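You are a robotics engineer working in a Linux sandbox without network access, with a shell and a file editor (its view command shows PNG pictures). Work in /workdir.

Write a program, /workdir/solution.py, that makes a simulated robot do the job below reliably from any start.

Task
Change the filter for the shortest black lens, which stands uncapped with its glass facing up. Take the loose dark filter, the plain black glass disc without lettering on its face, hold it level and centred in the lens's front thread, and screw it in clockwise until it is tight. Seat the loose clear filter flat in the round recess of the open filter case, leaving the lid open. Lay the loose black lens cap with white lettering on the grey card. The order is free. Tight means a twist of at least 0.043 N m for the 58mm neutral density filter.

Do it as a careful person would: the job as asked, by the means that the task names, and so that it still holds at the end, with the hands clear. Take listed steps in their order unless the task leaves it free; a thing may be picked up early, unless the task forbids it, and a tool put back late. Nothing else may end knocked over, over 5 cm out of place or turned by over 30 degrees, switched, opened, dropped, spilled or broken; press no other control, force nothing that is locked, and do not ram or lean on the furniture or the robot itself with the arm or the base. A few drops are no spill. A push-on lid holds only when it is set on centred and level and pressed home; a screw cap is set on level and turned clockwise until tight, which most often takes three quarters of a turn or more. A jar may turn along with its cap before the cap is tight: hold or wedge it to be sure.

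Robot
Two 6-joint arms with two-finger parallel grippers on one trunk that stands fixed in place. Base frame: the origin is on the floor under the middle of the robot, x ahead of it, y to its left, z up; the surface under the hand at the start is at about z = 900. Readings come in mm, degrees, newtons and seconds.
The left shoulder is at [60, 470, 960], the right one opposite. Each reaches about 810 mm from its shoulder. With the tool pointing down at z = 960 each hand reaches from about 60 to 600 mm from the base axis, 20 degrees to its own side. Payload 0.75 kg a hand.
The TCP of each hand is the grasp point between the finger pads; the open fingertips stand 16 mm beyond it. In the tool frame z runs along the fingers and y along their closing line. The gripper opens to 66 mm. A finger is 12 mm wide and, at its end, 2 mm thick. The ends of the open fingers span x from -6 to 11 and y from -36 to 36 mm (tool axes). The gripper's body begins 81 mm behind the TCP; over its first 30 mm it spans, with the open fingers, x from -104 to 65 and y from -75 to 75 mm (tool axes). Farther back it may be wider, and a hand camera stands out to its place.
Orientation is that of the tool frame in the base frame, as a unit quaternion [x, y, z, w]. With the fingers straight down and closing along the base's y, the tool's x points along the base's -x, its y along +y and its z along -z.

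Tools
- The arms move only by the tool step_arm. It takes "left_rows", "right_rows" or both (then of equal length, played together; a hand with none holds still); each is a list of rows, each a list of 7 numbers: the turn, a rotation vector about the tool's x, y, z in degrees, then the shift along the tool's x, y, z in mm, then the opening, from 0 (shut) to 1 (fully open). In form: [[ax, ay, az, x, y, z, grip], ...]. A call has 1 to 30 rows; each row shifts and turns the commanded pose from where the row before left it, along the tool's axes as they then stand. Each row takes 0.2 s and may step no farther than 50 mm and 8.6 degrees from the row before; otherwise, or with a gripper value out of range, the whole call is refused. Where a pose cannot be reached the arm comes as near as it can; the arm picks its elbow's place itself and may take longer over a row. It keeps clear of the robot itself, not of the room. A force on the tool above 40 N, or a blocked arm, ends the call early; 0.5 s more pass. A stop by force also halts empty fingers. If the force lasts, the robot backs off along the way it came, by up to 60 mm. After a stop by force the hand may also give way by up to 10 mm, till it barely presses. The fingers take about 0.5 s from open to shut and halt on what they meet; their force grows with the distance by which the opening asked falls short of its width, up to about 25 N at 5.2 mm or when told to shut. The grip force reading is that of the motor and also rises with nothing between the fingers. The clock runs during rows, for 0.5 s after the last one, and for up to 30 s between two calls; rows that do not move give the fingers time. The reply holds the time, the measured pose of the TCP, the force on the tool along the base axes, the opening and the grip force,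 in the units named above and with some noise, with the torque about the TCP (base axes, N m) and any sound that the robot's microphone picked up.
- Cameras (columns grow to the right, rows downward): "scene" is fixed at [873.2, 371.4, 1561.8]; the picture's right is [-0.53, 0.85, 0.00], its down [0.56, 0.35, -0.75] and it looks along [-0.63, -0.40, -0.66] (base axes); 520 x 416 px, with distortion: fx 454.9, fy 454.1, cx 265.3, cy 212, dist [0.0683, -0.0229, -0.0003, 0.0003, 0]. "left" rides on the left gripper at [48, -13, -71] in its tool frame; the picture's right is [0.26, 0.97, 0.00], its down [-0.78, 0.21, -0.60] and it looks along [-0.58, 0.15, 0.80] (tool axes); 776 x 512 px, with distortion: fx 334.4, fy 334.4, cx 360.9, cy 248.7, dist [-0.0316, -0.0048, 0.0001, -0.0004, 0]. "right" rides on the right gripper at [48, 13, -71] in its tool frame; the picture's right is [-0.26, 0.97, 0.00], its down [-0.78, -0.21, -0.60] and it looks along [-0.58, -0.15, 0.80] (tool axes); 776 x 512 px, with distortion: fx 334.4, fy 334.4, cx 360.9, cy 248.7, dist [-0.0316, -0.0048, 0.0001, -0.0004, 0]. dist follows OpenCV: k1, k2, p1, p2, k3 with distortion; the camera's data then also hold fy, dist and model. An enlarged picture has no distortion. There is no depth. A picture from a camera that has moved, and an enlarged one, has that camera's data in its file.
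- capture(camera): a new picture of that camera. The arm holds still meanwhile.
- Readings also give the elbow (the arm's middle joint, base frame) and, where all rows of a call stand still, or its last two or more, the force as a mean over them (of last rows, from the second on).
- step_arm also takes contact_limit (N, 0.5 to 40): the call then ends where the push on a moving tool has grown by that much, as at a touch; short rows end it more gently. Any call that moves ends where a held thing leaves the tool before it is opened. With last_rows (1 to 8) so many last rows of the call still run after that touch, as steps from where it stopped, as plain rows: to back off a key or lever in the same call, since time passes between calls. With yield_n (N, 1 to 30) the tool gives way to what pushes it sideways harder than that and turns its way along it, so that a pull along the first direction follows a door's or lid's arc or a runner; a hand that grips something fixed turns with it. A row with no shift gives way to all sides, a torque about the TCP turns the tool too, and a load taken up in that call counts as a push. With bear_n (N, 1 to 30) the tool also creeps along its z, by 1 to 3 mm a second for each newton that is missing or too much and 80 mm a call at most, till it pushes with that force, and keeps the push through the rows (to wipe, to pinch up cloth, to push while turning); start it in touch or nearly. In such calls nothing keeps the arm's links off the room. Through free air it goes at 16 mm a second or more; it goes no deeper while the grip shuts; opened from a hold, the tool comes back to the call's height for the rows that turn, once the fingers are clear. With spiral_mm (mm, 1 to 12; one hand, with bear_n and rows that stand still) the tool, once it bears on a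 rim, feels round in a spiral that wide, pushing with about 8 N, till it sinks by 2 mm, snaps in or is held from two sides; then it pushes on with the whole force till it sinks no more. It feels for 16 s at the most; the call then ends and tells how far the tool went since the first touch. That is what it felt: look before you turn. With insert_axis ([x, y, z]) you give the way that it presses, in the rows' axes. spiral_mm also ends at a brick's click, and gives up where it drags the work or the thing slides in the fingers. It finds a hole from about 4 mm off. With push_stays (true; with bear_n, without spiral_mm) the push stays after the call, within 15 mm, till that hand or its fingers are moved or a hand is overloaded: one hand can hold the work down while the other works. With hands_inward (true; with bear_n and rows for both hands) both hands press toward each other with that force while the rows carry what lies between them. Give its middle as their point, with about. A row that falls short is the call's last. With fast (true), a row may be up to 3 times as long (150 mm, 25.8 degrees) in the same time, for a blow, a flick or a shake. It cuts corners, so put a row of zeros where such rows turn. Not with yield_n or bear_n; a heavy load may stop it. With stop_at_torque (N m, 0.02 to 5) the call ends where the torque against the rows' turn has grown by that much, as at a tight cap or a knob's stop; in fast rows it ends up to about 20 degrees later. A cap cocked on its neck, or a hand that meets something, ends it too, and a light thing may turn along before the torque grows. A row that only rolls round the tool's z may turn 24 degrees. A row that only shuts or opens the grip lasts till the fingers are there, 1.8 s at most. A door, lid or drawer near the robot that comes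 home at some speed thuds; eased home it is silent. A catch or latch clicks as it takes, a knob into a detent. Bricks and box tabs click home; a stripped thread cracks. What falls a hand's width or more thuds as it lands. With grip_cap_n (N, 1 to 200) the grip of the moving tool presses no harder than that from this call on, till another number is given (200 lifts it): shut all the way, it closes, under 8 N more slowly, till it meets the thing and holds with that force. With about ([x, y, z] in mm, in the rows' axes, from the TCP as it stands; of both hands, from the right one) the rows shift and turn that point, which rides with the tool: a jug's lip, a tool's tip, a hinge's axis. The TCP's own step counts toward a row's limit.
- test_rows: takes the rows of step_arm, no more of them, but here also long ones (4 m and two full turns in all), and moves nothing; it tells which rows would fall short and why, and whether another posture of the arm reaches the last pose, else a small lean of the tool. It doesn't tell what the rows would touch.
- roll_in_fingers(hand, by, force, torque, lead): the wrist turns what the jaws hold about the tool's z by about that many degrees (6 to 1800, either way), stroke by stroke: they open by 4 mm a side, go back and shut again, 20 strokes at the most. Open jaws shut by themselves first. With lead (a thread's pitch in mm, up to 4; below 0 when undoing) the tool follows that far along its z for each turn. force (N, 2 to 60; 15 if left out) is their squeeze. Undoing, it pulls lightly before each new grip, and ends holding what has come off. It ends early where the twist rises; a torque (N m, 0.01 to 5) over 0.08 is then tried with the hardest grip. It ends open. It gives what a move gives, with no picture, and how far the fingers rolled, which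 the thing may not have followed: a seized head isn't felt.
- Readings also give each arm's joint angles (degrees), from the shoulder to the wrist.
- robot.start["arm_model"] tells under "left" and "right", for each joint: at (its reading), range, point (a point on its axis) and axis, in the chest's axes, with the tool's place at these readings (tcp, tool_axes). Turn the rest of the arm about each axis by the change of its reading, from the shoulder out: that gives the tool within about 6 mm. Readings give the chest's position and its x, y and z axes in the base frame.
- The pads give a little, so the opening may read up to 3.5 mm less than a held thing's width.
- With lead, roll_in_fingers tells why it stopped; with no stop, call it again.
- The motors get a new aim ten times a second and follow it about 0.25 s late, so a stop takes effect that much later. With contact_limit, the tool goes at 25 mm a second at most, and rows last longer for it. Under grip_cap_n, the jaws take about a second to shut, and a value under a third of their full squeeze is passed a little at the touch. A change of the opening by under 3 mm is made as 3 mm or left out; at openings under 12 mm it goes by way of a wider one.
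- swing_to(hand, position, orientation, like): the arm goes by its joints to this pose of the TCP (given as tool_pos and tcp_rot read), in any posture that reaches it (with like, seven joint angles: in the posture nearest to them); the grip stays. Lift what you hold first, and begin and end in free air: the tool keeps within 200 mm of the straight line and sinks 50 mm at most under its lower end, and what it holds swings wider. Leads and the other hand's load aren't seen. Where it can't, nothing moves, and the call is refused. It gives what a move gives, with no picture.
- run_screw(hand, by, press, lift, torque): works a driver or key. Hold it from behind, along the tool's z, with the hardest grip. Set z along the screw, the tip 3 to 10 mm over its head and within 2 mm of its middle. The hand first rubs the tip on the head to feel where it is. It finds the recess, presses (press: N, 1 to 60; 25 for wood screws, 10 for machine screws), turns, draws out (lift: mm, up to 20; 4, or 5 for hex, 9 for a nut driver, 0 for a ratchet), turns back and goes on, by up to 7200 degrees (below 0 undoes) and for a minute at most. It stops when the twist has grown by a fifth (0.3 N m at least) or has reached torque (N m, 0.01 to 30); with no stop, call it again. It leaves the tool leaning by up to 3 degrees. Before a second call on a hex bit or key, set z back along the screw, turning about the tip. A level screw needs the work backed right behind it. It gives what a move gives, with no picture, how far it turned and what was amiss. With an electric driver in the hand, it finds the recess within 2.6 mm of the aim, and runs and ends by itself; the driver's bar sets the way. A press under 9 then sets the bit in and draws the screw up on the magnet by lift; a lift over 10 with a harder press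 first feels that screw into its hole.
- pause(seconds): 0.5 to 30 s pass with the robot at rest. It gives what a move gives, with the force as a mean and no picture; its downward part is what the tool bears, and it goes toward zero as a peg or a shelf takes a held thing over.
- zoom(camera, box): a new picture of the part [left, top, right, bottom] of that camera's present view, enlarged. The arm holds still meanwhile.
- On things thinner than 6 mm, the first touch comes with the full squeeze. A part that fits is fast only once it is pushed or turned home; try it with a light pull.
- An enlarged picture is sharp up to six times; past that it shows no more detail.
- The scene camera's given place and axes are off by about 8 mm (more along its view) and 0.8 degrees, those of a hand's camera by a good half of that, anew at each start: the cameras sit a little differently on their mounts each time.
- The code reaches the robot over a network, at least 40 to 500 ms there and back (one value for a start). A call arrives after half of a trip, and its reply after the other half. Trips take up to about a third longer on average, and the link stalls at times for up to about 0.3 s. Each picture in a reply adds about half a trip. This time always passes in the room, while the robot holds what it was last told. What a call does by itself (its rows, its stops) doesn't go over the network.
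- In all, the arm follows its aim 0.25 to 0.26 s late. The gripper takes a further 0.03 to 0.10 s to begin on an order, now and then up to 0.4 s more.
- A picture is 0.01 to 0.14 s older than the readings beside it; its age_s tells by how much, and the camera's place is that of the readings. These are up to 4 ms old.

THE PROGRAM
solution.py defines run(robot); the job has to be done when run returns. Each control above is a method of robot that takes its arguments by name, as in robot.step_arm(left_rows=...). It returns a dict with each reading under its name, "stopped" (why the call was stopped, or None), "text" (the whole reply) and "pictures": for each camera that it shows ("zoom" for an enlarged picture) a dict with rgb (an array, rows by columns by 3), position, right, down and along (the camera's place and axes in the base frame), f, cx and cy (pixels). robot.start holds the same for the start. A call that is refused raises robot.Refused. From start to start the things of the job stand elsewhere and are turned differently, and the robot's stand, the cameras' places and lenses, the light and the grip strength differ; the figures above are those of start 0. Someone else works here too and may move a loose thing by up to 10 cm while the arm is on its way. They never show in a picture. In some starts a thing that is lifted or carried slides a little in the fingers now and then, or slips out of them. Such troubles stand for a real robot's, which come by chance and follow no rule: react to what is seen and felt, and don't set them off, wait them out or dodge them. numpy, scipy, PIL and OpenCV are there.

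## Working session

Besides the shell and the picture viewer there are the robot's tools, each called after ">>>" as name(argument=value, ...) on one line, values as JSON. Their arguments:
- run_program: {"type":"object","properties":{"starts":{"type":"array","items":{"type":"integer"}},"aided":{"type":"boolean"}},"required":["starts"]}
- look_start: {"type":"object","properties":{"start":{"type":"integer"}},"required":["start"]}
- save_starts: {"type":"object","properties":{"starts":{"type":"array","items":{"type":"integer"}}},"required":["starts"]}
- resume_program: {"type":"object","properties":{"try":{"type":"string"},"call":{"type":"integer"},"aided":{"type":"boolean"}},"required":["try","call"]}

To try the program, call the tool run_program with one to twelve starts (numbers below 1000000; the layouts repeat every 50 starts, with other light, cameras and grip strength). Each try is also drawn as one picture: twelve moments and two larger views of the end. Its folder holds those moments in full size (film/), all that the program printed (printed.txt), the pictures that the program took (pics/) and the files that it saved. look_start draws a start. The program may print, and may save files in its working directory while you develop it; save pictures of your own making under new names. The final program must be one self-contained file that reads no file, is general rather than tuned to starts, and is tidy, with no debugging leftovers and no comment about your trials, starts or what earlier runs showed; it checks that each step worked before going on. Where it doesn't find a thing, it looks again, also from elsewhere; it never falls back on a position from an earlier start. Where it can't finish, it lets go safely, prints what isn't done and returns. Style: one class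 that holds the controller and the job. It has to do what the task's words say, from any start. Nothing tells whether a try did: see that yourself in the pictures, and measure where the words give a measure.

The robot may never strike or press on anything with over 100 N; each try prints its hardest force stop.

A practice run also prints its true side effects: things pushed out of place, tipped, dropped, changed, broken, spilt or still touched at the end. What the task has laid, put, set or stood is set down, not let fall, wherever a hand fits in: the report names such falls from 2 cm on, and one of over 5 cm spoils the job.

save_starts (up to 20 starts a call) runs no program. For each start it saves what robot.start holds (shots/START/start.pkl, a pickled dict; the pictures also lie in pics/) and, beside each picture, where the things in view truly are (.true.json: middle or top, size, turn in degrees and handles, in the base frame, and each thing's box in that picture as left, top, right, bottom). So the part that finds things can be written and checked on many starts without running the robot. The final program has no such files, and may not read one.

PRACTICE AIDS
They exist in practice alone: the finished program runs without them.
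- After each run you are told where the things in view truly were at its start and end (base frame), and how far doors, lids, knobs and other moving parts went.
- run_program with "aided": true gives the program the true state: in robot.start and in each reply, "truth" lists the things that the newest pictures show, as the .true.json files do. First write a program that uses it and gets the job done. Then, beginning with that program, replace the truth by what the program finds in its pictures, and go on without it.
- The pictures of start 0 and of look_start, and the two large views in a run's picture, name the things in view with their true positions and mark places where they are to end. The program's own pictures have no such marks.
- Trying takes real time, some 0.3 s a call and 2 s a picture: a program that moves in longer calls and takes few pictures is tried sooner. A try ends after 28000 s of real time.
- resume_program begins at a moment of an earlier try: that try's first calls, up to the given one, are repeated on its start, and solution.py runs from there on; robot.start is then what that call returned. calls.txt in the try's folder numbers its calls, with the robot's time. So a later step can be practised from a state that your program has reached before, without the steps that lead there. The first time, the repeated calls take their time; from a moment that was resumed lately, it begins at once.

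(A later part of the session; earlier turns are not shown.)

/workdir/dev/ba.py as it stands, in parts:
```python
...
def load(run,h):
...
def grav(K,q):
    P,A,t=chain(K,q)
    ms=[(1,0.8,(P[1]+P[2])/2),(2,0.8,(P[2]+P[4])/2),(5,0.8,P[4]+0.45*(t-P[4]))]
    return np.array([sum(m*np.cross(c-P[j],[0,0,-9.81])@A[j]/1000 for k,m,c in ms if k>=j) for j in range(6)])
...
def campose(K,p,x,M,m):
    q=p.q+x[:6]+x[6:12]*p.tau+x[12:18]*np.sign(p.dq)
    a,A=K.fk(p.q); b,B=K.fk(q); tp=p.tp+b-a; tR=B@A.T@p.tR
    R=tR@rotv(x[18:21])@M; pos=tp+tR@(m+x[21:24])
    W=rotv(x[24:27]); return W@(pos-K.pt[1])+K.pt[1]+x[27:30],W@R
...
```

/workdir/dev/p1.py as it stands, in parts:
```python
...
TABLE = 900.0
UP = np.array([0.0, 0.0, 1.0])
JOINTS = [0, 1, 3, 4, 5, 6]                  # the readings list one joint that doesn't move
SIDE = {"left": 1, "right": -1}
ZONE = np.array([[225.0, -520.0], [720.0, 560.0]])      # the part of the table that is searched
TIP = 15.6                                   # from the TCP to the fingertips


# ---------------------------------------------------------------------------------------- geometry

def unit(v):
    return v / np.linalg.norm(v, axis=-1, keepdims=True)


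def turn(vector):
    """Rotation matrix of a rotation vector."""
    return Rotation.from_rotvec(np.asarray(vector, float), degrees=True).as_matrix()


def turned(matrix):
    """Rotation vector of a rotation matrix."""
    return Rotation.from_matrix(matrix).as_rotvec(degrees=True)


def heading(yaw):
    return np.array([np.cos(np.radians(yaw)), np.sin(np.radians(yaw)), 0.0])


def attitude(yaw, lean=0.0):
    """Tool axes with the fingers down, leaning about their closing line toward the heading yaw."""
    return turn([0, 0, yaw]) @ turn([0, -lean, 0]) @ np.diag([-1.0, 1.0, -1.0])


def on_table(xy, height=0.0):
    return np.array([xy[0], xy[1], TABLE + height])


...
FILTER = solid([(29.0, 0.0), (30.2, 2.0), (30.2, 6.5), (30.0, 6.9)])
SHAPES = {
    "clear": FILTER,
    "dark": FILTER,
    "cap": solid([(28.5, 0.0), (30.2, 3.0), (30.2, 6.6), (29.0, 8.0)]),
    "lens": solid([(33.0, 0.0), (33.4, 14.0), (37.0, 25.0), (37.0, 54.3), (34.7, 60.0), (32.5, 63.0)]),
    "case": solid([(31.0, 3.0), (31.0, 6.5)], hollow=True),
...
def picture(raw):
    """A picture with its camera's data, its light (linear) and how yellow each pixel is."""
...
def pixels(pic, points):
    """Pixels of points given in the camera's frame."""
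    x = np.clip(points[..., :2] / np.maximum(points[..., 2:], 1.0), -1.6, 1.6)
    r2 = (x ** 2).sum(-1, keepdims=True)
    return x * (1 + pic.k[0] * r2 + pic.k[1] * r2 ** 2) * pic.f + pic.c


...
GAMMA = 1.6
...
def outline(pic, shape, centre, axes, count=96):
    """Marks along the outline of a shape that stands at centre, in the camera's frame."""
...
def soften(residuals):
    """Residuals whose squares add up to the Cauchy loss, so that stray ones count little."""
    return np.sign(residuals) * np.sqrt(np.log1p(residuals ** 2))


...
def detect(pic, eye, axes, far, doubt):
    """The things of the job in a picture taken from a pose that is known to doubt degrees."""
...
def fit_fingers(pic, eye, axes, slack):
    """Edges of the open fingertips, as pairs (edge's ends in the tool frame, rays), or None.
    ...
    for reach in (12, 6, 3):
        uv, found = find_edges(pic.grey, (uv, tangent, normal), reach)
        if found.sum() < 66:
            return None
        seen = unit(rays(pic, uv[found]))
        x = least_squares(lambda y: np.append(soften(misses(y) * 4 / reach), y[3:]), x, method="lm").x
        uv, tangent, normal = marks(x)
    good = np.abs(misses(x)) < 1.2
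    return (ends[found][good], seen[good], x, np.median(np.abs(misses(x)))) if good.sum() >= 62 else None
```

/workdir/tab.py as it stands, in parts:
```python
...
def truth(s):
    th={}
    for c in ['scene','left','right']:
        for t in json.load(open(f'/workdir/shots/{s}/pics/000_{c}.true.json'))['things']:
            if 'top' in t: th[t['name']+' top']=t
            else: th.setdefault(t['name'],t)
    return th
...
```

```bash
cd /workdir/dev; cat > p2.py <<'E'


# --------------------------------------------------------------------------------------------- arms

def new_arm(name, start):
    """What is known of an arm: its model, its errors so far, and what its camera has seen."""
    model = start["arm_model"][name]
    chest = np.array(start["chest position"])
    axis = np.array(model["axis"])[JOINTS]
    tool, camera = Rotation.from_quat(start[name + "_tcp_rot"]).as_matrix(), picture(start["pictures"][name])
    return SimpleNamespace(
        name=name, at=np.array(model["at"])[JOINTS], range=np.array(model["range"])[JOINTS],
        point=np.array(model["point"])[JOINTS] + chest, axis=unit(axis), tcp=model["tcp"] + chest,
        axes=Rotation.from_matrix(np.transpose(model["tool_axes"])).as_matrix(),
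        camera=camera, eye=(camera.eye - start[name + "_tool_pos"]) @ tool, gaze=tool.T @ camera.axes,
        errors=np.zeros(len(ERROR_SIZES)), sightings=[], fingers=None, calibrated=False,
        q=None, aim=None, lag=np.array(LAG), grip=1.0, held=None)


def forward(arm, q):
    """Position and axes of the tool by the bare model, and their derivatives by the joints."""
    spins = turn(((q - arm.at)[..., None] * arm.axis).reshape(-1, 3)).reshape(q.shape + (3, 3))
    shift, axes, points, lines = np.zeros(q.shape[:-1] + (3,)), np.eye(3), [], []
    for i, point in enumerate(arm.point):
        points.append(shift + axes @ point)
        axes = axes @ spins[..., i, :, :]
        lines.append(axes @ arm.axis[i])
        shift = points[-1] - axes @ point
    position, lines = shift + axes @ arm.tcp, np.array(lines)
    slopes = np.concatenate([np.radians(np.cross(lines, position - np.array(points))), lines], -1)
    return position, axes @ arm.axes, slopes.T


def tool_pose(arm, q, errors=None):
    """Where the tool truly is at these joint readings."""
    errors = arm.errors if errors is None else errors
    position, axes, _ = forward(arm, q + errors[:6])
    base = turn(errors[6:9])
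    return (position - arm.point[1]) @ base.T + arm.point[1] + errors[9:12], base @ axes


def camera_mount(arm, errors=None):
    """Place and axes of a hand's camera in its tool frame."""
    errors = arm.errors if errors is None else errors
    return arm.eye + errors[12:15], turn(errors[15:18]) @ arm.gaze


def camera_pose(arm, q, errors=None):
    position, axes = tool_pose(arm, q, errors)
    eye, gaze = camera_mount(arm, errors)
    return position + axes @ eye, axes @ gaze


def joints_for(arm, position, axes, near=None):
    """The joint readings at which the tool truly has this pose, or None if it is out of reach."""
    base = turn(arm.errors[6:9])
    position, axes = (position - arm.point[1] - arm.errors[9:12]) @ base + arm.point[1], base.T @ axes
    links = np.linalg.norm(np.diff([arm.point[1], arm.point[2], arm.point[4], arm.tcp], axis=0), axis=1)
    spare = STRETCH if near is None else STRETCH / 3
    if np.linalg.norm(position - links[2] * axes[:, 2] - arm.point[1]) > links[0] + links[1] - spare:
        return None
    q = arm.at if near is None else near + arm.errors[:6]
    for _ in range(40):
        now, turned_to, slopes = forward(arm, q)
        step = np.linalg.lstsq(slopes, np.append(position - now, turned(axes @ turned_to.T)), rcond=None)[0]
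        q = q + step / max(1.0, np.abs(step[:5]).max() / 12)
        if np.abs(step).max() < 1e-3:
            q = (q - arm.errors[:6] + 180) % 360 - 180
            return q if (np.abs(q - arm.range.mean(1)) < np.ptp(arm.range, axis=1) / 2 - spare).all() else None
    return None


def on_plane(eye, axes, point, rise=0.0, height=0.0):
    """The place on the table of a thing seen at point, sighted at a spot rise above its foot."""
    ray = axes @ point + UP * rise
    return on_table(eye + ray * (TABLE + height + rise - eye[2]) / ray[2], height)


def calibrate(arm):
    """Estimate the errors of an arm's readings and of its camera's mount from all that it has seen."""
    seen = arm.sightings
    q, centres = np.array([s.q for s in seen]), np.array([s.fit.centre for s in seen])
    frames = np.array([s.fit.axes for s in seen])
    weights = np.array([np.linalg.cholesky(np.linalg.inv(s.fit.cover + FLOOR)).T for s in seen])

    def misses(x, marks, scale):
        errors, spots = x[:18], np.column_stack([x[18:].reshape(-1, 2), np.full(marks.max() + 1, TABLE)])
        eyes, axes = camera_pose(arm, q, errors)
        up = np.degrees(np.einsum("ni,nij->nj", axes[:, 2], frames))
        off = np.column_stack([np.einsum("ni,nij->nj", spots[marks] - eyes, axes) - centres, -up[:, 1], up[:, 0]])
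        parts = [scale * soften(np.einsum("nij,nj->ni", weights, off).ravel() / scale), errors / ERROR_SIZES]
        if arm.fingers:
            ends, directions = arm.fingers
            eye, gaze = camera_mount(arm, errors)
            planes = unit(np.cross(ends[:, 0] - eye, ends[:, 1] - ends[:, 0]))
            parts.append((directions @ gaze.T * planes).sum(1) / 0.003)
        return np.concatenate(parts)

    for jump, scale in ((5.0, 2.0),) if arm.calibrated else ((70.0, 20.0), (70.0, 4.0), (5.0, 2.0)):
        spots, marks, latest = [], [], {}
        for s in seen:
            spot = on_plane(*camera_pose(arm, s.q), s.fit.centre)[:2]
            if s.key not in latest or np.linalg.norm(spot - spots[latest[s.key]]) > jump:
                latest[s.key] = len(spots)
                spots.append(spot)
            marks.append(latest[s.key])
        fit = least_squares(misses, np.append(arm.errors, spots), args=(np.array(marks), scale),
                            method="lm", x_scale="jac", max_nfev=600, ftol=1e-4)
        arm.errors = fit.x[:18]
    return fit
E
python3 - <<'E'
s=open('/workdir/dev/p1.py').read()
s=s.replace('''TIP = 15.6                                   # from the TCP to the fingertips
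''','''TIP = 15.6                                   # from the TCP to the fingertips
STRETCH = 3.0                                # what is left of an arm's reach, and of a joint's range
# Usual errors of an arm: its joints' zeros, the turn and shift of its base, those of its camera.
ERROR_SIZES = np.array([1.0, 1.0, 1.0, 3.0, 3.0, 3.0, 0.3, 0.3, 0.3, 5.0, 5.0, 5.0, 4.0, 4.0, 4.0, 0.4, 0.4, 0.4])
FLOOR = np.diag([0.15, 0.15, 0.15, 0.6, 0.6]) ** 2      # what no sighting is better than
# By how much the command leads each joint as it turns backward and forward, to begin with.
LAG = [[-0.17, -2.3, -1.1, -0.2, -0.5, -0.3], [0.17, -0.2, 0.2, 0.2, 0.5, 0.3]]
''')
s=s.replace("return (ends[found][good], seen[good], x, np.median(np.abs(misses(x)))) if good.sum() >= 62 else None","return (ends[found][good], seen[good]) if good.sum() >= 62 else None")
open('/workdir/dev/p1.py','w').write(s)
E
cat > t2.py <<'E'
import sys,pickle,time,warnings,os; warnings.simplefilter('ignore')
exec(open('p1.py').read()+open('p2.py').read())
import ba
np.set_printoptions(suppress=True,linewidth=200)
if len(sys.argv)>1: GAMMA=float(sys.argv[1])
def readq(arm,r):
    q=np.array(r[arm.name+'_joint angles'])[JOINTS]; p,R,J=forward(arm,q)
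    e=np.append(r[arm.name+'_tool_pos']-p,turned(Rotation.from_quat(r[arm.name+'_tcp_rot']).as_matrix()@R.T))
    return q+np.linalg.solve(J.T@J+np.eye(6),J.T@e)
for run in ('008_start0','008_start2','008_start5','008_start39'):
    log=pickle.load(open(f'/workdir/runs/{run}/log.pkl','rb'))
    for h in('right','left'):
        arm=new_arm(h,log[0][1]); V=[]; t=time.time(); nf=0;FF=[]
        for name,r,cmd in log:
            if h+'_joint angles' in r: last=r
            if name=='view' and h in r['pictures']:
                q=readq(arm,last); pic=picture(r['pictures'][h]); F=detect(pic,*camera_pose(arm,q),400,4)
                V.append([SimpleNamespace(q=q,fit=f,key=n) for n,f in F.items()])
                if len(FF)<2:
                    f=fit_fingers(pic,*camera_mount(arm),12)
                    if f: FF.append(f)
        K,out,M,m,y,O=pickle.load(open(f'ba_{run}_{h}.pkl','rb'))
        good=[o for o in out if o['sd'][3:].max()<.15]
        print(run,h,'seen',[len(v) for v in V],len(FF),'%.1f'%(time.time()-t))
        V=[v for v in V if v]
        for sub in (V,V[0:7],V[7:14],V[14:21]):
            arm.errors[:]=0; arm.calibrated=False; arm.sightings=sum(sub,[]); arm.fingers=FF[0] if FF else None; t=time.time()
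            fit=calibrate(arm); E=[]
            for o in good:
                eye,ax=camera_pose(arm,o['q']); E.append(np.r_[eye[2]-o['pos'][2],np.degrees(np.linalg.norm(ax[2]-o['R'][2]))])
            E=np.array(E); C=np.linalg.inv(fit.jac.T@fit.jac)[:18,:18]
            print('   n',len(arm.sightings),'marks',(len(fit.x)-18)//2,'z %.2f+-%.2f tilt %.2f'%(E[:,0].mean(),E[:,0].std(),E[:,1].mean()),'cost %.1f'%(2*fit.cost/len(arm.sightings)),arm.errors.round(1),'%.1fs'%(time.time()-t))
E
python3 t2.py
```

```text
008_start0 right seen [1, 2, 1, 2, 1, 1, 3, 2, 3, 1, 1, 3, 1, 2, 2, 2, 2, 1, 3, 3, 2, 1, 2, 1, 2, 2] 2 5.4
   n 47 marks 7 z -0.99+-0.91 tilt 0.20 cost 7.1 [-0.  -0.3 -0.4  4.  -0.9 -0.1  0.2  0.2 -0.   0.  -0.  -3.1  2.1  0.3 -6.  -0.3 -0.3 -0.3] 0.2s
   n 11 marks 4 z -0.82+-1.02 tilt 0.23 cost 7.5 [-0.  -0.3  0.5  4.2 -1.7 -0.   0.  -0.1 -0.   0.  -0.   1.6  1.9  0.  -5.9 -0.4 -0.2 -0.3] 0.2s
   n 13 marks 6 z -1.25+-1.35 tilt 0.82 cost 10.3 [-0.  -0.8  0.   3.5 -1.4  0.1 -0.  -0.  -0.   0.  -0.  -4.1  1.9 -0.4 -6.1 -0.6 -0.2 -0.5] 0.2s
   n 15 marks 5 z -0.66+-0.70 tilt 0.23 cost 2.3 [-0.   0.  -0.5  4.1 -1.  -0.2  0.1  0.1 -0.   0.  -0.  -0.7  2.   0.3 -5.8 -0.3 -0.3 -0.3] 0.1s
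008_start0 left seen [3, 1, 1, 0, 2, 1, 2, 1, 2, 1, 3, 0, 2, 1, 1, 1, 0, 2, 2, 3, 1, 2, 0, 1, 3, 2] 2 3.9
   n 38 marks 8 z -0.02+-0.37 tilt 0.19 cost 4.0 [-0.   0.5 -0.3 -1.8  3.7 -1.1  0.3 -0.1  0.   0.   0.   0.9  1.4  0.2 -4.5 -0.2  0.1 -0.2] 0.2s
   n 11 marks 5 z 0.38+-0.37 tilt 0.66 cost 6.4 [-0.   0.1 -0.4 -1.1  4.3 -1.5  0.3 -0.2  0.   0.   0.  -2.8  1.9  0.2 -4.5 -0.2 -0.2 -0.2] 0.1s
   n 11 marks 4 z -1.15+-0.16 tilt 0.40 cost 3.5 [-0.   0.3  0.  -1.6  3.6 -1.   0.3 -0.3  0.   0.   0.  -0.9  1.7  0.5 -4.6 -0.1 -0.  -0.1] 0.1s
   n 14 marks 5 z 0.94+-0.41 tilt 0.34 cost 1.3 [-0.   0.1  0.  -1.6  3.8 -1.1  0.2 -0.1  0.   0.   0.  -0.1  1.5  0.2 -4.7 -0.2  0.1 -0.2] 0.1s
008_start2 right seen [1, 2, 1, 3, 3, 2, 1, 2, 2, 1, 2, 4, 4, 4, 3, 0, 1, 2, 2, 4, 2, 2, 3, 2, 4, 1] 2 5.1
   n 58 marks 8 z 0.49+-0.24 tilt 0.18 cost 11.5 [-0.   0.8 -0.6 -4.3 -0.4  2.6 -0.3 -0.6 -0.   0.  -0.  -0.5 -5.2  2.6  3.6 -0.3 -0.5 -0.1] 0.2s
   n 13 marks 3 z 2.52+-0.51 tilt 0.70 cost 14.0 [-0.   0.9 -0.5 -4.2 -0.3  2.3 -0.4 -0.3 -0.   0.  -0.   4.9 -5.3  2.4  3.5 -0.4 -0.4 -0.2] 0.1s
   n 19 marks 8 z 2.37+-0.63 tilt 0.37 cost 9.8 [-0.   0.6 -0.2 -4.5 -1.3  2.8 -0.4 -0.2 -0.   0.  -0.   3.9 -6.1  2.9  3.2 -0.2  0.2 -0. ] 0.2s
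   n 16 marks 5 z 1.67+-0.28 tilt 0.38 cost 9.3 [-0.   0.8 -0.3 -4.1 -0.6  2.6 -0.2 -0.4 -0.   0.  -0.   2.3 -5.3  2.8  3.6 -0.2 -0.4 -0.1] 0.1s
008_start2 left seen [1, 1, 1, 2, 1, 2, 2, 3, 3, 2, 0, 1, 3, 2, 1, 3, 1, 1, 2, 2, 1, 2, 2, 2, 3, 1] 2 4.1
   n 45 marks 4 z 0.18+-0.39 tilt 0.19 cost 3.0 [-0.  -0.1  0.2  0.1 -0.7 -2.3  0.3 -0.   0.   0.   0.   1.5 -3.2 -0.1 -1.4  0.1 -0.   0.3] 0.1s
   n 10 marks 3 z 0.81+-0.39 tilt 0.19 cost 2.1 [-0.  -0.1  0.2 -0.  -0.6 -2.3  0.2 -0.1  0.   0.   0.   0.7 -3.3 -0.1 -1.5  0.2  0.1  0.3] 0.1s
   n 15 marks 4 z 0.63+-0.48 tilt 0.26 cost 2.2 [-0.   0.2  0.1  0.  -0.7 -2.3  0.   0.1  0.   0.   0.   2.2 -3.1 -0.2 -1.3  0.1 -0.1  0.3] 0.1s
   n 12 marks 3 z 0.02+-0.39 tilt 0.14 cost 1.5 [-0.   0.   0.2  0.  -0.7 -2.4  0.1 -0.1  0.   0.   0.   0.5 -3.1 -0.1 -1.4  0.2 -0.1  0.3] 0.1s
008_start5 right seen [1, 1, 1, 2, 1, 0, 1, 3, 1, 2, 3, 1, 1, 2, 2, 2, 2, 4, 1, 4, 2, 4, 1, 3, 2, 1] 2 4.7
   n 48 marks 6 z -0.92+-0.70 tilt 0.28 cost 6.1 [-0.  -0.3  0.2 -0.   1.   2.4 -0.1 -0.  -0.   0.  -0.  -3.2 -0.8  0.7 -2.9 -0.1  0.2 -0.2] 0.1s
   n 10 marks 3 z -1.65+-0.78 tilt 0.62 cost 4.5 [-0.  -0.5  0.5 -0.1  0.6  2.3 -0.1 -0.2 -0.   0.  -0.  -4.  -0.6  0.6 -3.  -0.2  0.2 -0.2] 0.1s
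   n 12 marks 4 z -0.69+-0.86 tilt 0.44 cost 5.8 [-0.  -0.1 -0.2  0.2  0.9  2.4 -0.2 -0.1 -0.   0.  -0.  -2.4 -0.8  1.2 -2.9  0.1  0.2 -0.1] 0.1s
   n 19 marks 6 z -0.88+-0.63 tilt 0.30 cost 5.3 [-0.  -0.4  0.6  0.   0.5  2.5 -0.2  0.1 -0.   0.  -0.  -0.9 -0.7  0.8 -2.9 -0.1  0.2 -0.1] 0.1s
008_start5 left seen [5, 2, 3, 0, 1, 2, 2, 1, 1, 0, 2, 3, 3, 2, 1, 2, 0, 2, 1, 0, 1, 1, 3, 2, 3, 2] 2 4.2
   n 45 marks 8 z -0.49+-0.71 tilt 0.20 cost 4.8 [-0.   0.5 -0.2  0.8  2.7  1.4  0.1 -0.3  0.   0.   0.   0.6  3.1  8.4 -0.9  0.7 -0.2 -0.1] 0.2s
   n 16 marks 5 z -0.19+-0.72 tilt 0.18 cost 2.6 [-0.   0.1 -0.1  0.7  2.7  1.4 -0.1  0.   0.   0.   0.  -0.3  3.2  8.4 -1.2  0.7 -0.2 -0.1] 0.1s
   n 14 marks 5 z 0.83+-0.63 tilt 0.20 cost 5.6 [-0.   0.5 -0.2  1.   2.6  1.6  0.2 -0.2  0.   0.   0.   2.6  3.   8.5 -1.1  0.7 -0.2 -0.1] 0.1s
   n 13 marks 4 z 0.31+-0.72 tilt 0.35 cost 4.5 [-0.   0.2 -0.9  0.8  3.5  1.4  0.1  0.3  0.   0.   0.  -1.4  3.3  8.3 -1.   0.6 -0.3 -0.1] 0.1s
008_start39 right seen [2, 2, 2, 3, 2, 1, 4, 4, 4, 1, 2, 4, 1, 2, 2, 4, 2, 1, 3, 3, 2, 1, 2, 2, 2, 2] 2 5.8
   n 60 marks 8 z -0.37+-1.04 tilt 0.17 cost 9.9 [-0.  -0.6  0.3  3.9 -0.4 -3.1 -0.3  0.2 -0.   0.  -0.   0.3  2.4  4.6 -3.3  0.1 -0.2  0.3] 0.2s
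   n 16 marks 4 z -1.08+-0.99 tilt 0.21 cost 7.4 [-0.  -0.1  0.3  3.9 -0.4 -3.1 -0.  -0.1 -0.   0.  -0.   0.2  2.5  4.8 -3.4  0.2 -0.3  0.3] 0.1s
   n 18 marks 5 z -1.87+-1.10 tilt 0.30 cost 13.6 [-0.  -0.2 -0.   4.1 -0.2 -3.2 -0.  -0.2 -0.   0.  -0.  -3.7  2.4  4.6 -3.5  0.1 -0.2  0.3] 0.2s
   n 17 marks 5 z -0.61+-1.23 tilt 0.14 cost 5.0 [-0.  -0.4  0.7  3.7 -0.6 -3.  -0.   0.1 -0.   0.  -0.   1.1  2.4  4.4 -3.4  0.1 -0.2  0.2] 0.2s
008_start39 left seen [2, 0, 1, 1, 1, 1, 2, 1, 1, 0, 2, 1, 2, 2, 3, 3, 1, 1, 1, 3, 1, 1, 1, 1, 2, 1] 2 4.1
   n 36 marks 9 z 0.22+-0.53 tilt 0.14 cost 3.1 [-0.  -0.   0.4 -1.1  0.8 -1.9 -0.  -0.   0.   0.   0.   0.9 -3.4  2.9 -3.   0.2 -0.   0. ] 0.1s
   n 9 marks 4 z 0.28+-0.50 tilt 0.20 cost 1.1 [-0.  -0.2  0.1 -1.   1.1 -2.  -0.   0.   0.   0.   0.  -2.1 -3.2  2.9 -3.1  0.2 -0.1  0. ] 0.1s
   n 14 marks 5 z 0.25+-0.54 tilt 0.17 cost 3.5 [-0.  -0.1  0.6 -1.1  0.8 -1.8 -0.   0.   0.   0.   0.   1.  -3.3  2.9 -3.1  0.2 -0.   0. ] 0.1s
   n 9 marks 3 z 1.27+-0.49 tilt 0.35 cost 1.4 [-0.  -0.2  0.3 -0.9  1.  -1.9 -0.1  0.   0.   0.   0.  -0.8 -3.4  3.  -3.1  0.2  0.   0.1] 0.1s
```

```bash
cd /workdir/dev; cat > t3.py <<'E'
import sys,pickle,time,warnings,os; warnings.simplefilter('ignore')
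exec(open('p1.py').read()+open('p2.py').read())
import ba
sys.path.insert(0,'/workdir'); from tab import truth
np.set_printoptions(suppress=True,linewidth=200,precision=2)
if len(sys.argv)>1: GAMMA=float(sys.argv[1])
NM={'dark':'nd','clear':'uv','cap':'cap','case':'case','card':'card'}
from collections import defaultdict
R=defaultdict(list)
for run in ('008_start0','008_start2','008_start5','008_start39'):
    log=pickle.load(open(f'/workdir/runs/{run}/log.pkl','rb')); T=truth(int(run.split('start')[1]))
    for h in('right','left'):
        K,out,M,m,y,O=pickle.load(open(f'ba_{run}_{h}.pkl','rb'))
        _,V,_,_,_=ba.load(run,h)
        raws=[r['pictures'][h] for name,r,cmd in log if name=='view' and h in r['pictures']]
        for p,raw in zip(V,raws):
            p.tau=ba.grav(K,p.q); eye,ax=ba.campose(K,p,y,M,m); pic=picture(raw)
            for n,f in detect(pic,eye,ax,400,1).items():
                P=on_table(O[NM[n]] if n in NM else T['standard prime lens']['centre']); e=eye+ax@f.centre-P; d=np.linalg.norm(P-eye); u=unit(P-eye)
                if np.linalg.norm(e)>30: print('false',run,h,n,e); continue
                s=unit(np.cross(UP,u)); v=np.cross(u,s); nrm=ax@f.axes[:,2]; g=np.cross(s,UP)
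                C=f.cover; W=ax@C[:3,:3]@ax.T
                R[n].append([d,f.share,e@u/d*100,e@s,e@v,np.degrees(nrm@g),np.degrees(nrm@s),np.sqrt(u@W@u)/d*100,np.sqrt(v@W@v),np.sqrt(C[3,3]+C[4,4]),int(run.split('start')[1])])
for n,v in R.items():
    v=np.array(v); print(n,len(v),'cols: d share depth% side vert tilt_away tilt_side | sd depth, vert, tilt')
    for lo,hi in((0,200),(200,280),(280,500)):
        w=v[(v[:,0]>lo)&(v[:,0]<=hi)]
        if len(w): print('  ',len(w),np.median(w,0)[:10],'sd',w.std(0)[2:7])
    print('   by start depth',[np.median(v[v[:,10]==s,2]).round(2) for s in(0,2,5,39)],'vert',[np.median(v[v[:,10]==s,4]).round(2) for s in(0,2,5,39)])
E
python3 t3.py 1.6
```

```text
false 008_start0 left dark [-44.3  341.32  -1.23]
false 008_start0 left dark [-43.97 340.94  -1.31]
false 008_start5 left dark [-65.94 280.97  -0.9 ]
dark 63 cols: d share depth% side vert tilt_away tilt_side | sd depth, vert, tilt
   15 [241.72   0.99   0.82  -0.05   0.16   0.47   0.01   1.24   0.1    1.79] sd [1.38 0.39 0.51 0.62 0.84]
   48 [320.37   0.91   1.1    0.02   0.59   1.61  -0.24   1.62   0.14   1.15] sd [2.03 0.52 0.64 1.07 1.24]
   by start depth [np.float64(0.83), np.float64(0.95), np.float64(1.09), np.float64(1.1)] vert [np.float64(0.35), np.float64(0.54), np.float64(0.45), np.float64(0.48)]
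cap 41 cols: d share depth% side vert tilt_away tilt_side | sd depth, vert, tilt
   21 [255.58   0.9   -0.36   0.07  -0.06   0.88   0.32   1.27   0.11   1.84] sd [2.6  0.86 0.5  1.13 1.55]
   20 [298.93   0.94  -0.37   0.06   0.04   0.17  -0.31   1.49   0.12   1.23] sd [2.65 0.84 0.47 1.3  1.37]
   by start depth [np.float64(-0.22), np.float64(-0.32), np.float64(-0.44), np.float64(-0.39)] vert [np.float64(-0.13), np.float64(0.0), np.float64(0.01), np.float64(-0.0)]
card 78 cols: d share depth% side vert tilt_away tilt_side | sd depth, vert, tilt
   78 [375.5    1.    -0.13  -0.     0.36   0.1   -0.02   0.84   0.12   0.45] sd [0.41 3.16 0.66 0.22 0.55]
   by start depth [np.float64(-0.05), np.float64(-0.33), np.float64(-0.15), np.float64(-0.04)] vert [np.float64(0.39), np.float64(0.39), np.float64(0.33), np.float64(0.37)]
lens 45 cols: d share depth% side vert tilt_away tilt_side | sd depth, vert, tilt
   1 [190.14   0.79   0.9   -0.     0.96  -0.4   -0.15   0.84   0.31   1.47] sd [0. 0. 0. 0. 0.]
   24 [260.28   0.86   0.89   0.06   0.86   0.16  -0.22   1.06   0.44   1.66] sd [0.37 0.21 0.28 0.4  0.41]
   20 [312.53   0.83   0.93  -0.07   1.09  -0.4    0.1    1.27   0.55   1.94] sd [0.38 0.36 0.53 0.69 0.36]
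   by start depth [np.float64(0.87), np.float64(0.83), np.float64(0.99), np.float64(1.06)] vert [np.float64(0.99), np.float64(0.9), np.float64(0.86), np.float64(1.08)]
clear 71 cols: d share depth% side vert tilt_away tilt_side | sd depth, vert, tilt
   23 [268.66   1.     0.47  -0.07   0.16  -0.05   0.1    1.35   0.11   1.51] sd [0.26 0.11 0.17 0.31 0.32]
   48 [312.67   1.     0.58   0.02   0.1   -0.06  -0.     1.58   0.11   1.2 ] sd [0.34 0.15 0.15 0.42 0.34]
   by start depth [np.float64(0.45), np.float64(0.61), np.float64(0.58), np.float64(0.59)] vert [np.float64(0.05), np.float64(0.12), np.float64(0.17), np.float64(0.15)]
case 61 cols: d share depth% side vert tilt_away tilt_side | sd depth, vert, tilt
   14 [251.43   1.     0.29   0.03   0.02  -0.44   0.09   1.28   0.09   0.84] sd [0.4  0.1  0.1  0.26 0.47]
   47 [352.51   1.     0.17   0.01   0.05  -0.67  -0.06   1.72   0.11   0.67] sd [1.15 0.34 0.14 0.43 0.28]
   by start depth [np.float64(-0.36), np.float64(0.31), np.float64(0.48), np.float64(-0.34)] vert [np.float64(0.01), np.float64(0.02), np.float64(0.05), np.float64(0.0)]
```

```bash
cd /workdir/dev; cat > t4.py <<'E'
import sys,pickle,time,warnings,os; warnings.simplefilter('ignore')
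exec(open('p1.py').read()+open('p2.py').read())
import ba
sys.path.insert(0,'/workdir'); from tab import truth
np.set_printoptions(suppress=True,linewidth=200,precision=2)
NM={'dark':'nd','clear':'uv','cap':'cap','case':'case','card':'card'}
tiles={}
ALL=[]
for run in ('008_start0','008_start2','008_start5','008_start39'):
    log=pickle.load(open(f'/workdir/runs/{run}/log.pkl','rb')); T=truth(int(run.split('start')[1]))
    for h in('right','left'):
        K,out,M,m,y,O=pickle.load(open(f'ba_{run}_{h}.pkl','rb'))
        _,V,_,_,_=ba.load(run,h)
        raws=[r['pictures'][h] for name,r,cmd in log if name=='view' and h in r['pictures']]
        P={n:on_table(O[NM[n]]) for n in NM}; P['lens']=on_table(T['standard prime lens']['centre']); 
        for p,raw in zip(V,raws):
            p.tau=ba.grav(K,p.q); eye,ax=ba.campose(K,p,y,M,m); ALL.append((run,h,raw,eye,ax,P,O['card'][2],p.q))
pickle.dump(ALL,open('views.pkl','wb'))
E
python3 t4.py; cat > t5.py <<'E'
import sys,pickle,time,warnings,os; warnings.simplefilter('ignore')
exec(open('p1.py').read()+open('p2.py').read())
np.set_printoptions(suppress=True,linewidth=200,precision=2)
ALL=pickle.load(open('views.pkl','rb'))
def tile(raw,pic,c,marks,size=45,out=380,g=0.6):
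    u=pixels(pic,c); r=size*pic.f[0]/c[2]; k=out/(2*r); A=np.array([[k,0,out/2-k*u[0]],[0,k,out/2-k*u[1]]])
    im=cv2.warpAffine((255*(raw['rgb']/255.)**g).astype(np.uint8),A,(out,out),flags=cv2.INTER_CUBIC)[...,::-1].copy()
    for uv,col in marks:
        for p in uv@A[:,:2].T+A[:,2]: cv2.circle(im,tuple(int(x*8) for x in p),8,col,-1,cv2.LINE_AA,3)
    return im
def sheet(T,cols,name):
    T=T+[0*T[0]]*(-len(T)%cols); cv2.imwrite(name,np.vstack([np.hstack(T[i:i+cols]) for i in range(0,len(T),cols)]))
if __name__=='__main__':
  T=[];U=[]
  for run,h,raw,eye,ax,P,yaw,q in ALL:
    pic=picture(raw); F=detect(pic,eye,ax,400,1)
    if 'lens' in F and np.linalg.norm(F['lens'].centre)<265:
        c=(P['lens']-eye)@ax; T.append(tile(raw,pic,c+30*ax[2],[(outline(pic,SHAPES['lens'],c,ax.T)[0],(0,0,255))],62))
    if 'dark' in F:
        f=F['dark']; e=eye+ax@f.centre-P['dark']
        if np.linalg.norm(e)>7: U.append(tile(raw,pic,f.centre,[(outline(pic,FILTER,f.centre,f.axes)[0],(0,0,255))],50,300))
  print(len(T),len(U)); sheet(T[::2][:8],4,'../v/a.png'); sheet(U[:15],5,'../v/b.png')
E
python3 t5.py
```

```text
15 11
```

View /workdir/v/a.png

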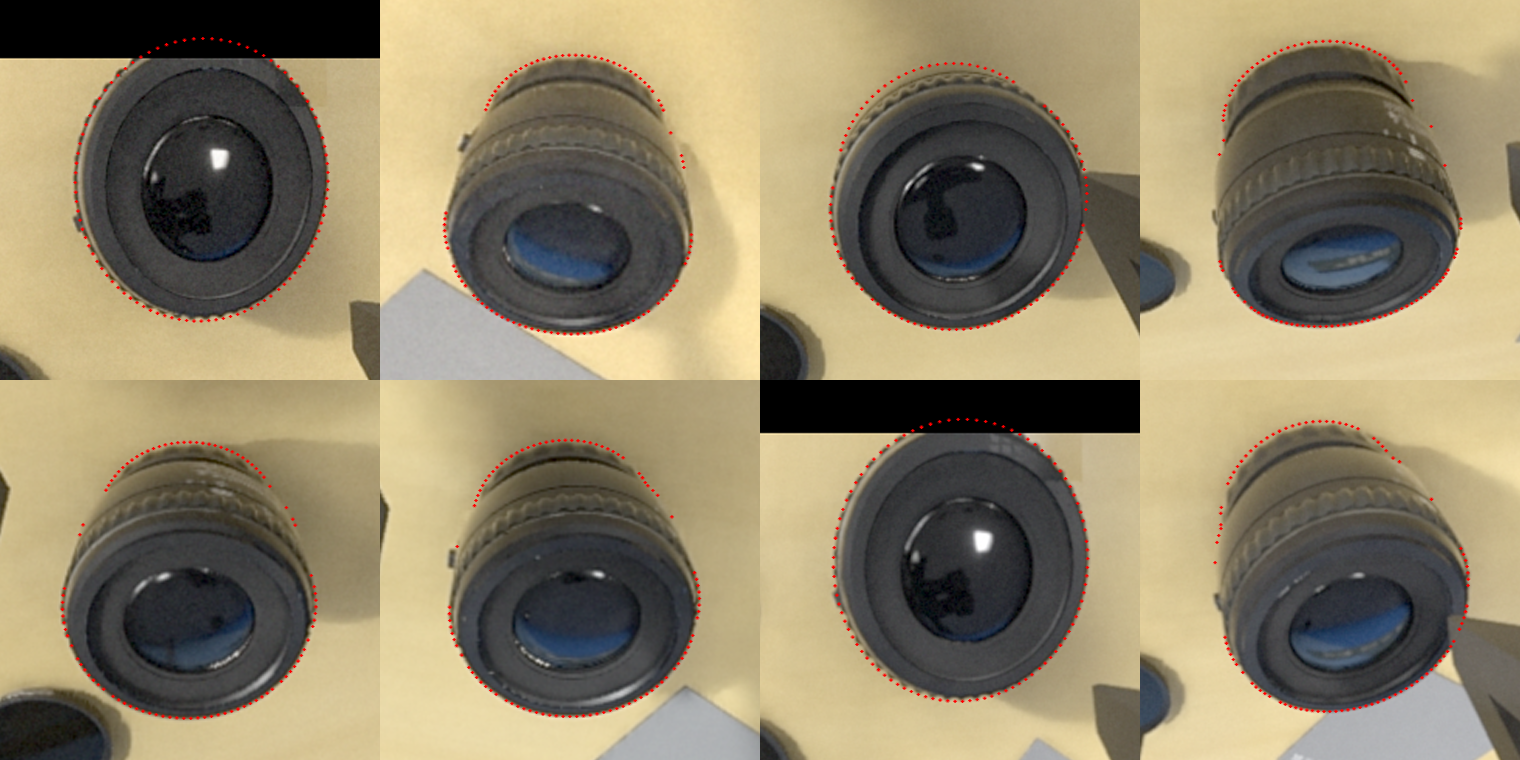

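View /workdir/v/b.png

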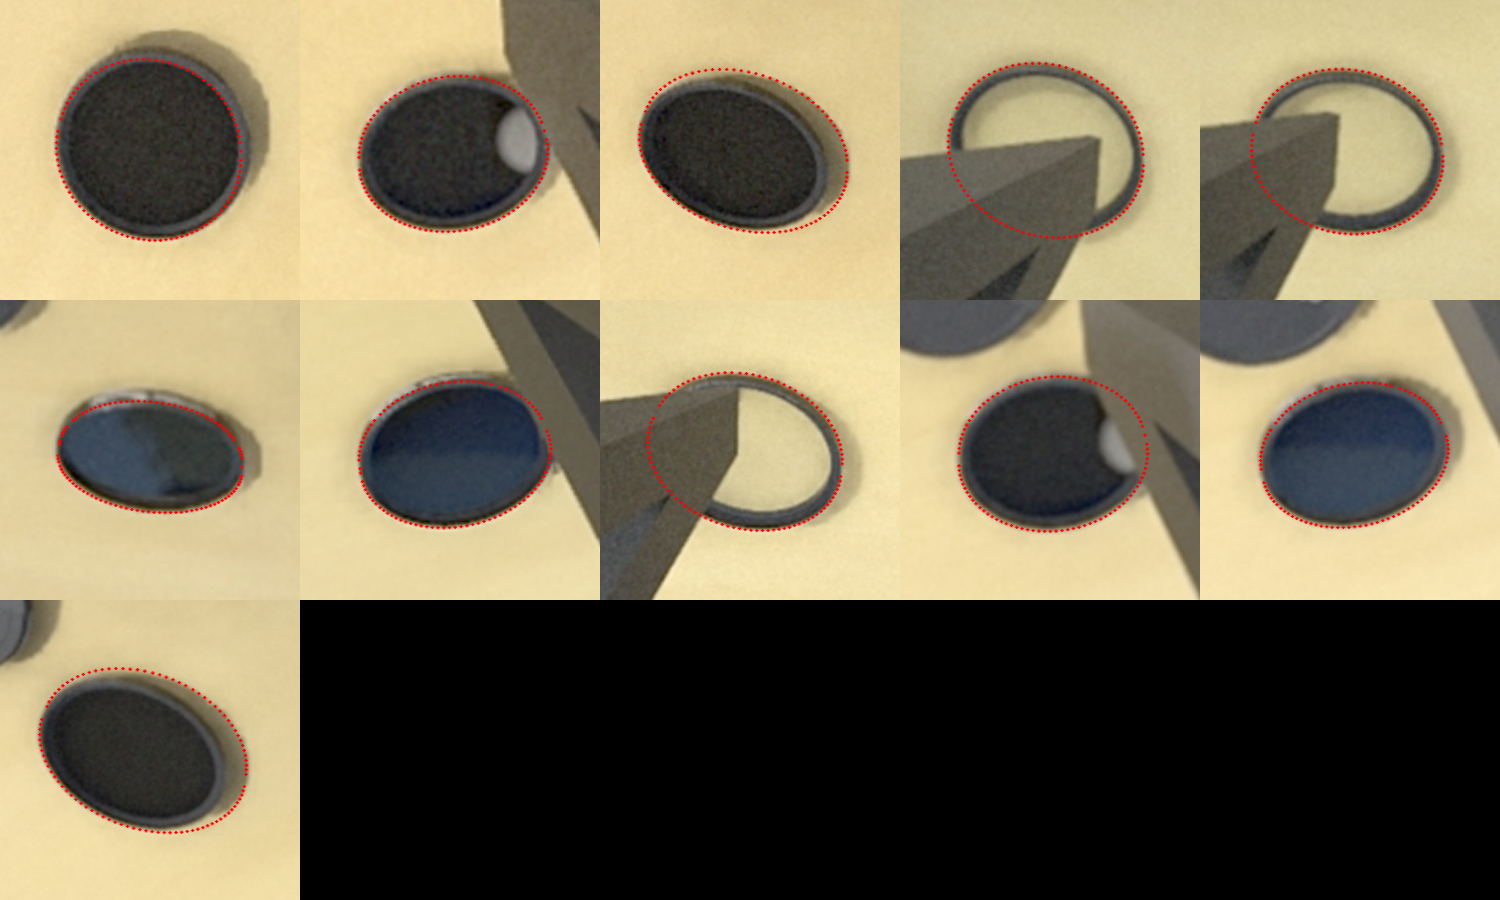

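```bash
cd /workdir/dev; cat > p3.py <<'E'


class Setback(Exception):
    """A step didn't go as it should."""


class FilterChange:
    """Moves the arms and does the job."""

    def __init__(self, robot):
        self.robot, self.readings, self.places = robot, {}, {}
        self.arms = [new_arm(name, robot.start) for name in SIDE]
        self.handled = 0
        self.note(robot.start)

    # ------------------------------------------------------------------------------------- moving

    def note(self, reply):
        """Take in the readings of a reply; the tool's pose refines the rounded joint angles."""
        self.readings.update(reply)
        for arm in self.arms:
            q = np.array(self.readings[arm.name + "_joint angles"])[JOINTS]
            position, axes, slopes = forward(arm, q)
            read = Rotation.from_quat(self.readings[arm.name + "_tcp_rot"]).as_matrix()
            off = np.append(self.readings[arm.name + "_tool_pos"] - position, turned(read @ axes.T))
            arm.q = q + np.linalg.solve(slopes.T @ slopes + np.eye(6), slopes.T @ off)
        return reply

    def anchor(self, arm):
        """Give an arm an absolute command where it stands, so that its command is known."""
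        arm.aim = arm.q + arm.lag.mean(0)
        position, axes, _ = forward(arm, arm.aim)
        self.note(self.robot.swing_to(hand=arm.name, position=position.tolist(),
                                      orientation=Rotation.from_matrix(axes).as_quat().tolist(),
                                      like=self.readings[arm.name + "_joint angles"]))

    def play(self, arm, rows, **options):
        """Run rows of six numbers with the arm's present opening; tells why they stopped, if they did."""
        rows = [[*map(float, row), arm.grip] for row in rows]
        for first in range(0, len(rows), 30):
            reply = self.note(self.robot.step_arm(**{arm.name + "_rows": rows[first:first + 30]}, **options))
            if reply["stopped"]:
                arm.aim = arm.q + arm.lag.mean(0)
                return reply["stopped"]
        return None

    def move(self, arm, position, axes, pace=25.0):
        """Go straight to a true pose, with the command leading each joint by what its friction takes."""
        goal = joints_for(arm, position, axes)
        if goal is None:
            raise Setback("a pose is out of reach")
        start, facing = tool_pose(arm, arm.q)
        swing = np.degrees(np.cross(facing[:, 2], axes[:, 2])) / np.sinc(np.arccos(min(facing[:, 2] @ axes[:, 2], 1)) / np.pi)
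        roll = turned((turn(swing) @ facing).T @ axes)[2]
        roll += 360 * round((goal[5] - arm.q[5] - roll) / 360)
        count = int(1.5 * max(np.linalg.norm(position - start) / pace, np.hypot(np.linalg.norm(swing), roll) / 8)) + 1
        shares = 0.5 - 0.5 * np.cos(np.linspace(0, np.pi, count + 1))
        path = [arm.q]
        for share in shares[1:-1]:
            q = joints_for(arm, start + share * (position - start),
                           turn(share * swing) @ facing @ turn([0, 0, share * roll]), path[-1])
            path.append(arm.q + share * (goal - arm.q) if q is None else q)
        path = np.array(path + [goal])
        rates = np.diff(path, axis=0) / np.diff(shares)[:, None]
        ways = (np.sign(rates) * (np.abs(rates) > STILL))[[0, *range(count)]]
        rows = []
        for aim in path + arm.lag.mean(0) + ways * np.ptp(arm.lag, axis=0) / 2:
            rows += rows_between(forward(arm, arm.aim), forward(arm, aim))
            arm.aim = aim
        stopped = self.play(arm, rows + [np.zeros(6)])
        if stopped:
            raise Setback(stopped)
        for joint in np.flatnonzero(ways[-1]):
            way = int(ways[-1, joint] > 0)
            change = arm.aim[joint] - arm.q[joint] - arm.lag[way, joint]
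            if np.abs(goal - path[0])[1:3].max() > 4:
                arm.lag[:, joint] += change
            else:
                arm.lag[way, joint] += change
        arm.lag.sort(0)

    def settle(self, arm, position, axes, pace=25.0, within=0.3):
        """Go to a pose, and correct till the tool is there."""
        for _ in range(8):
            self.move(arm, position, axes, pace)
            now, facing = tool_pose(arm, arm.q)
            if np.linalg.norm(now - position) < within and np.linalg.norm(turned(facing @ axes.T)) < within:
                break
E
cat >> p2.py <<'E'


def rows_between(start, end):
    """Rows, without the opening, that take the command from one pose to another."""
    spin, shift = turned(start[1].T @ end[1]), (end[0] - start[0]) @ start[1]
    count = int(max(np.linalg.norm(spin) / 8.5, np.linalg.norm(shift) / 48)) + 1
    return [np.append(spin, shift @ turn(spin * i / count)) / count for i in range(count)]
E
python3 - <<'E'
s=open('/workdir/dev/p1.py').read()
s=s.replace('''0.2, 0.2, 0.5, 0.3]]
''','''0.2, 0.2, 0.5, 0.3]]
STILL = np.array([0.015, 0.015, 0.02, 0.03, 0.03, 0.08])      # a joint this near its goal is left alone
''')
open('/workdir/dev/p1.py','w').write(s)
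E
cat > x0.py <<'E'

# ---- dev helpers
import pickle
np.set_printoptions(suppress=True,linewidth=200,precision=2)
NM={'dark':'58mm neutral density filter','clear':'58mm UV filter','cap':'standard prime front cap','case':'58mm UV filter case','lens':'standard prime lens','card':'plastic grey card'}
class Spy:
    def __init__(s,r): s.r=r; s.start=r.start; s.Refused=r.Refused; s.log=[('start',None,r.start,None)]; s.job=None; s.tag=''
    def __getattr__(s,n):
        def f(**k):
            out=getattr(s.r,n)(**k); s.log.append((n,k,out,dict(tag=s.tag,errors={a.name:a.errors.copy() for a in s.job.arms},q={a.name:a.q.copy() for a in s.job.arms}) if s.job else None)); return out
        return f
    def save(s): pickle.dump(s.log,open('log.pkl','wb'))
E
cat > x1.py <<'E'
def run(robot):
    spy=Spy(robot); j=FilterChange(spy); spy.job=j; L,R=j.arms
    try:
        for a in j.arms:
            q=a.q.copy(); j.anchor(a); print('anchor moved',a.q-q,'aim-q',a.aim-a.q,j.readings['time_s'])
        j.move(L,np.array([250,520,1120.]),attitude(0))
        for p,yaw,lean in (([400,-250,1000],0,0),([400,-250,940],0,0),([400,-250,925],0,0),([300,-300,1000],60,0),([300,-300,930],60,0),([380,-20,1000],-90,5),([380,-20,990],-90,0),([380,-20,1010],140,10),([520,-60,1000],40,28),([520,-60,930],40,25)):
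            p=np.array(p,float); A=attitude(yaw,0)
            if lean:
                h=np.degrees(np.arctan2(p[1]+470,p[0]-60)); A=turn(-lean*heading(h+90))@A
            print(p,yaw,lean)
            for i in range(5):
                j.move(R,p,A); now,f=tool_pose(R,R.q); e=now-p; r=turned(f@A.T)
                print('   ',e,r,'lag',R.lag[0],R.lag[1],j.readings['time_s'])
                if np.linalg.norm(e)<.2 and np.linalg.norm(r)<.2: break
    finally: spy.save()
E
cat p1.py p2.py p3.py x0.py x1.py > ../solution.py
```

```text
(no output)
```

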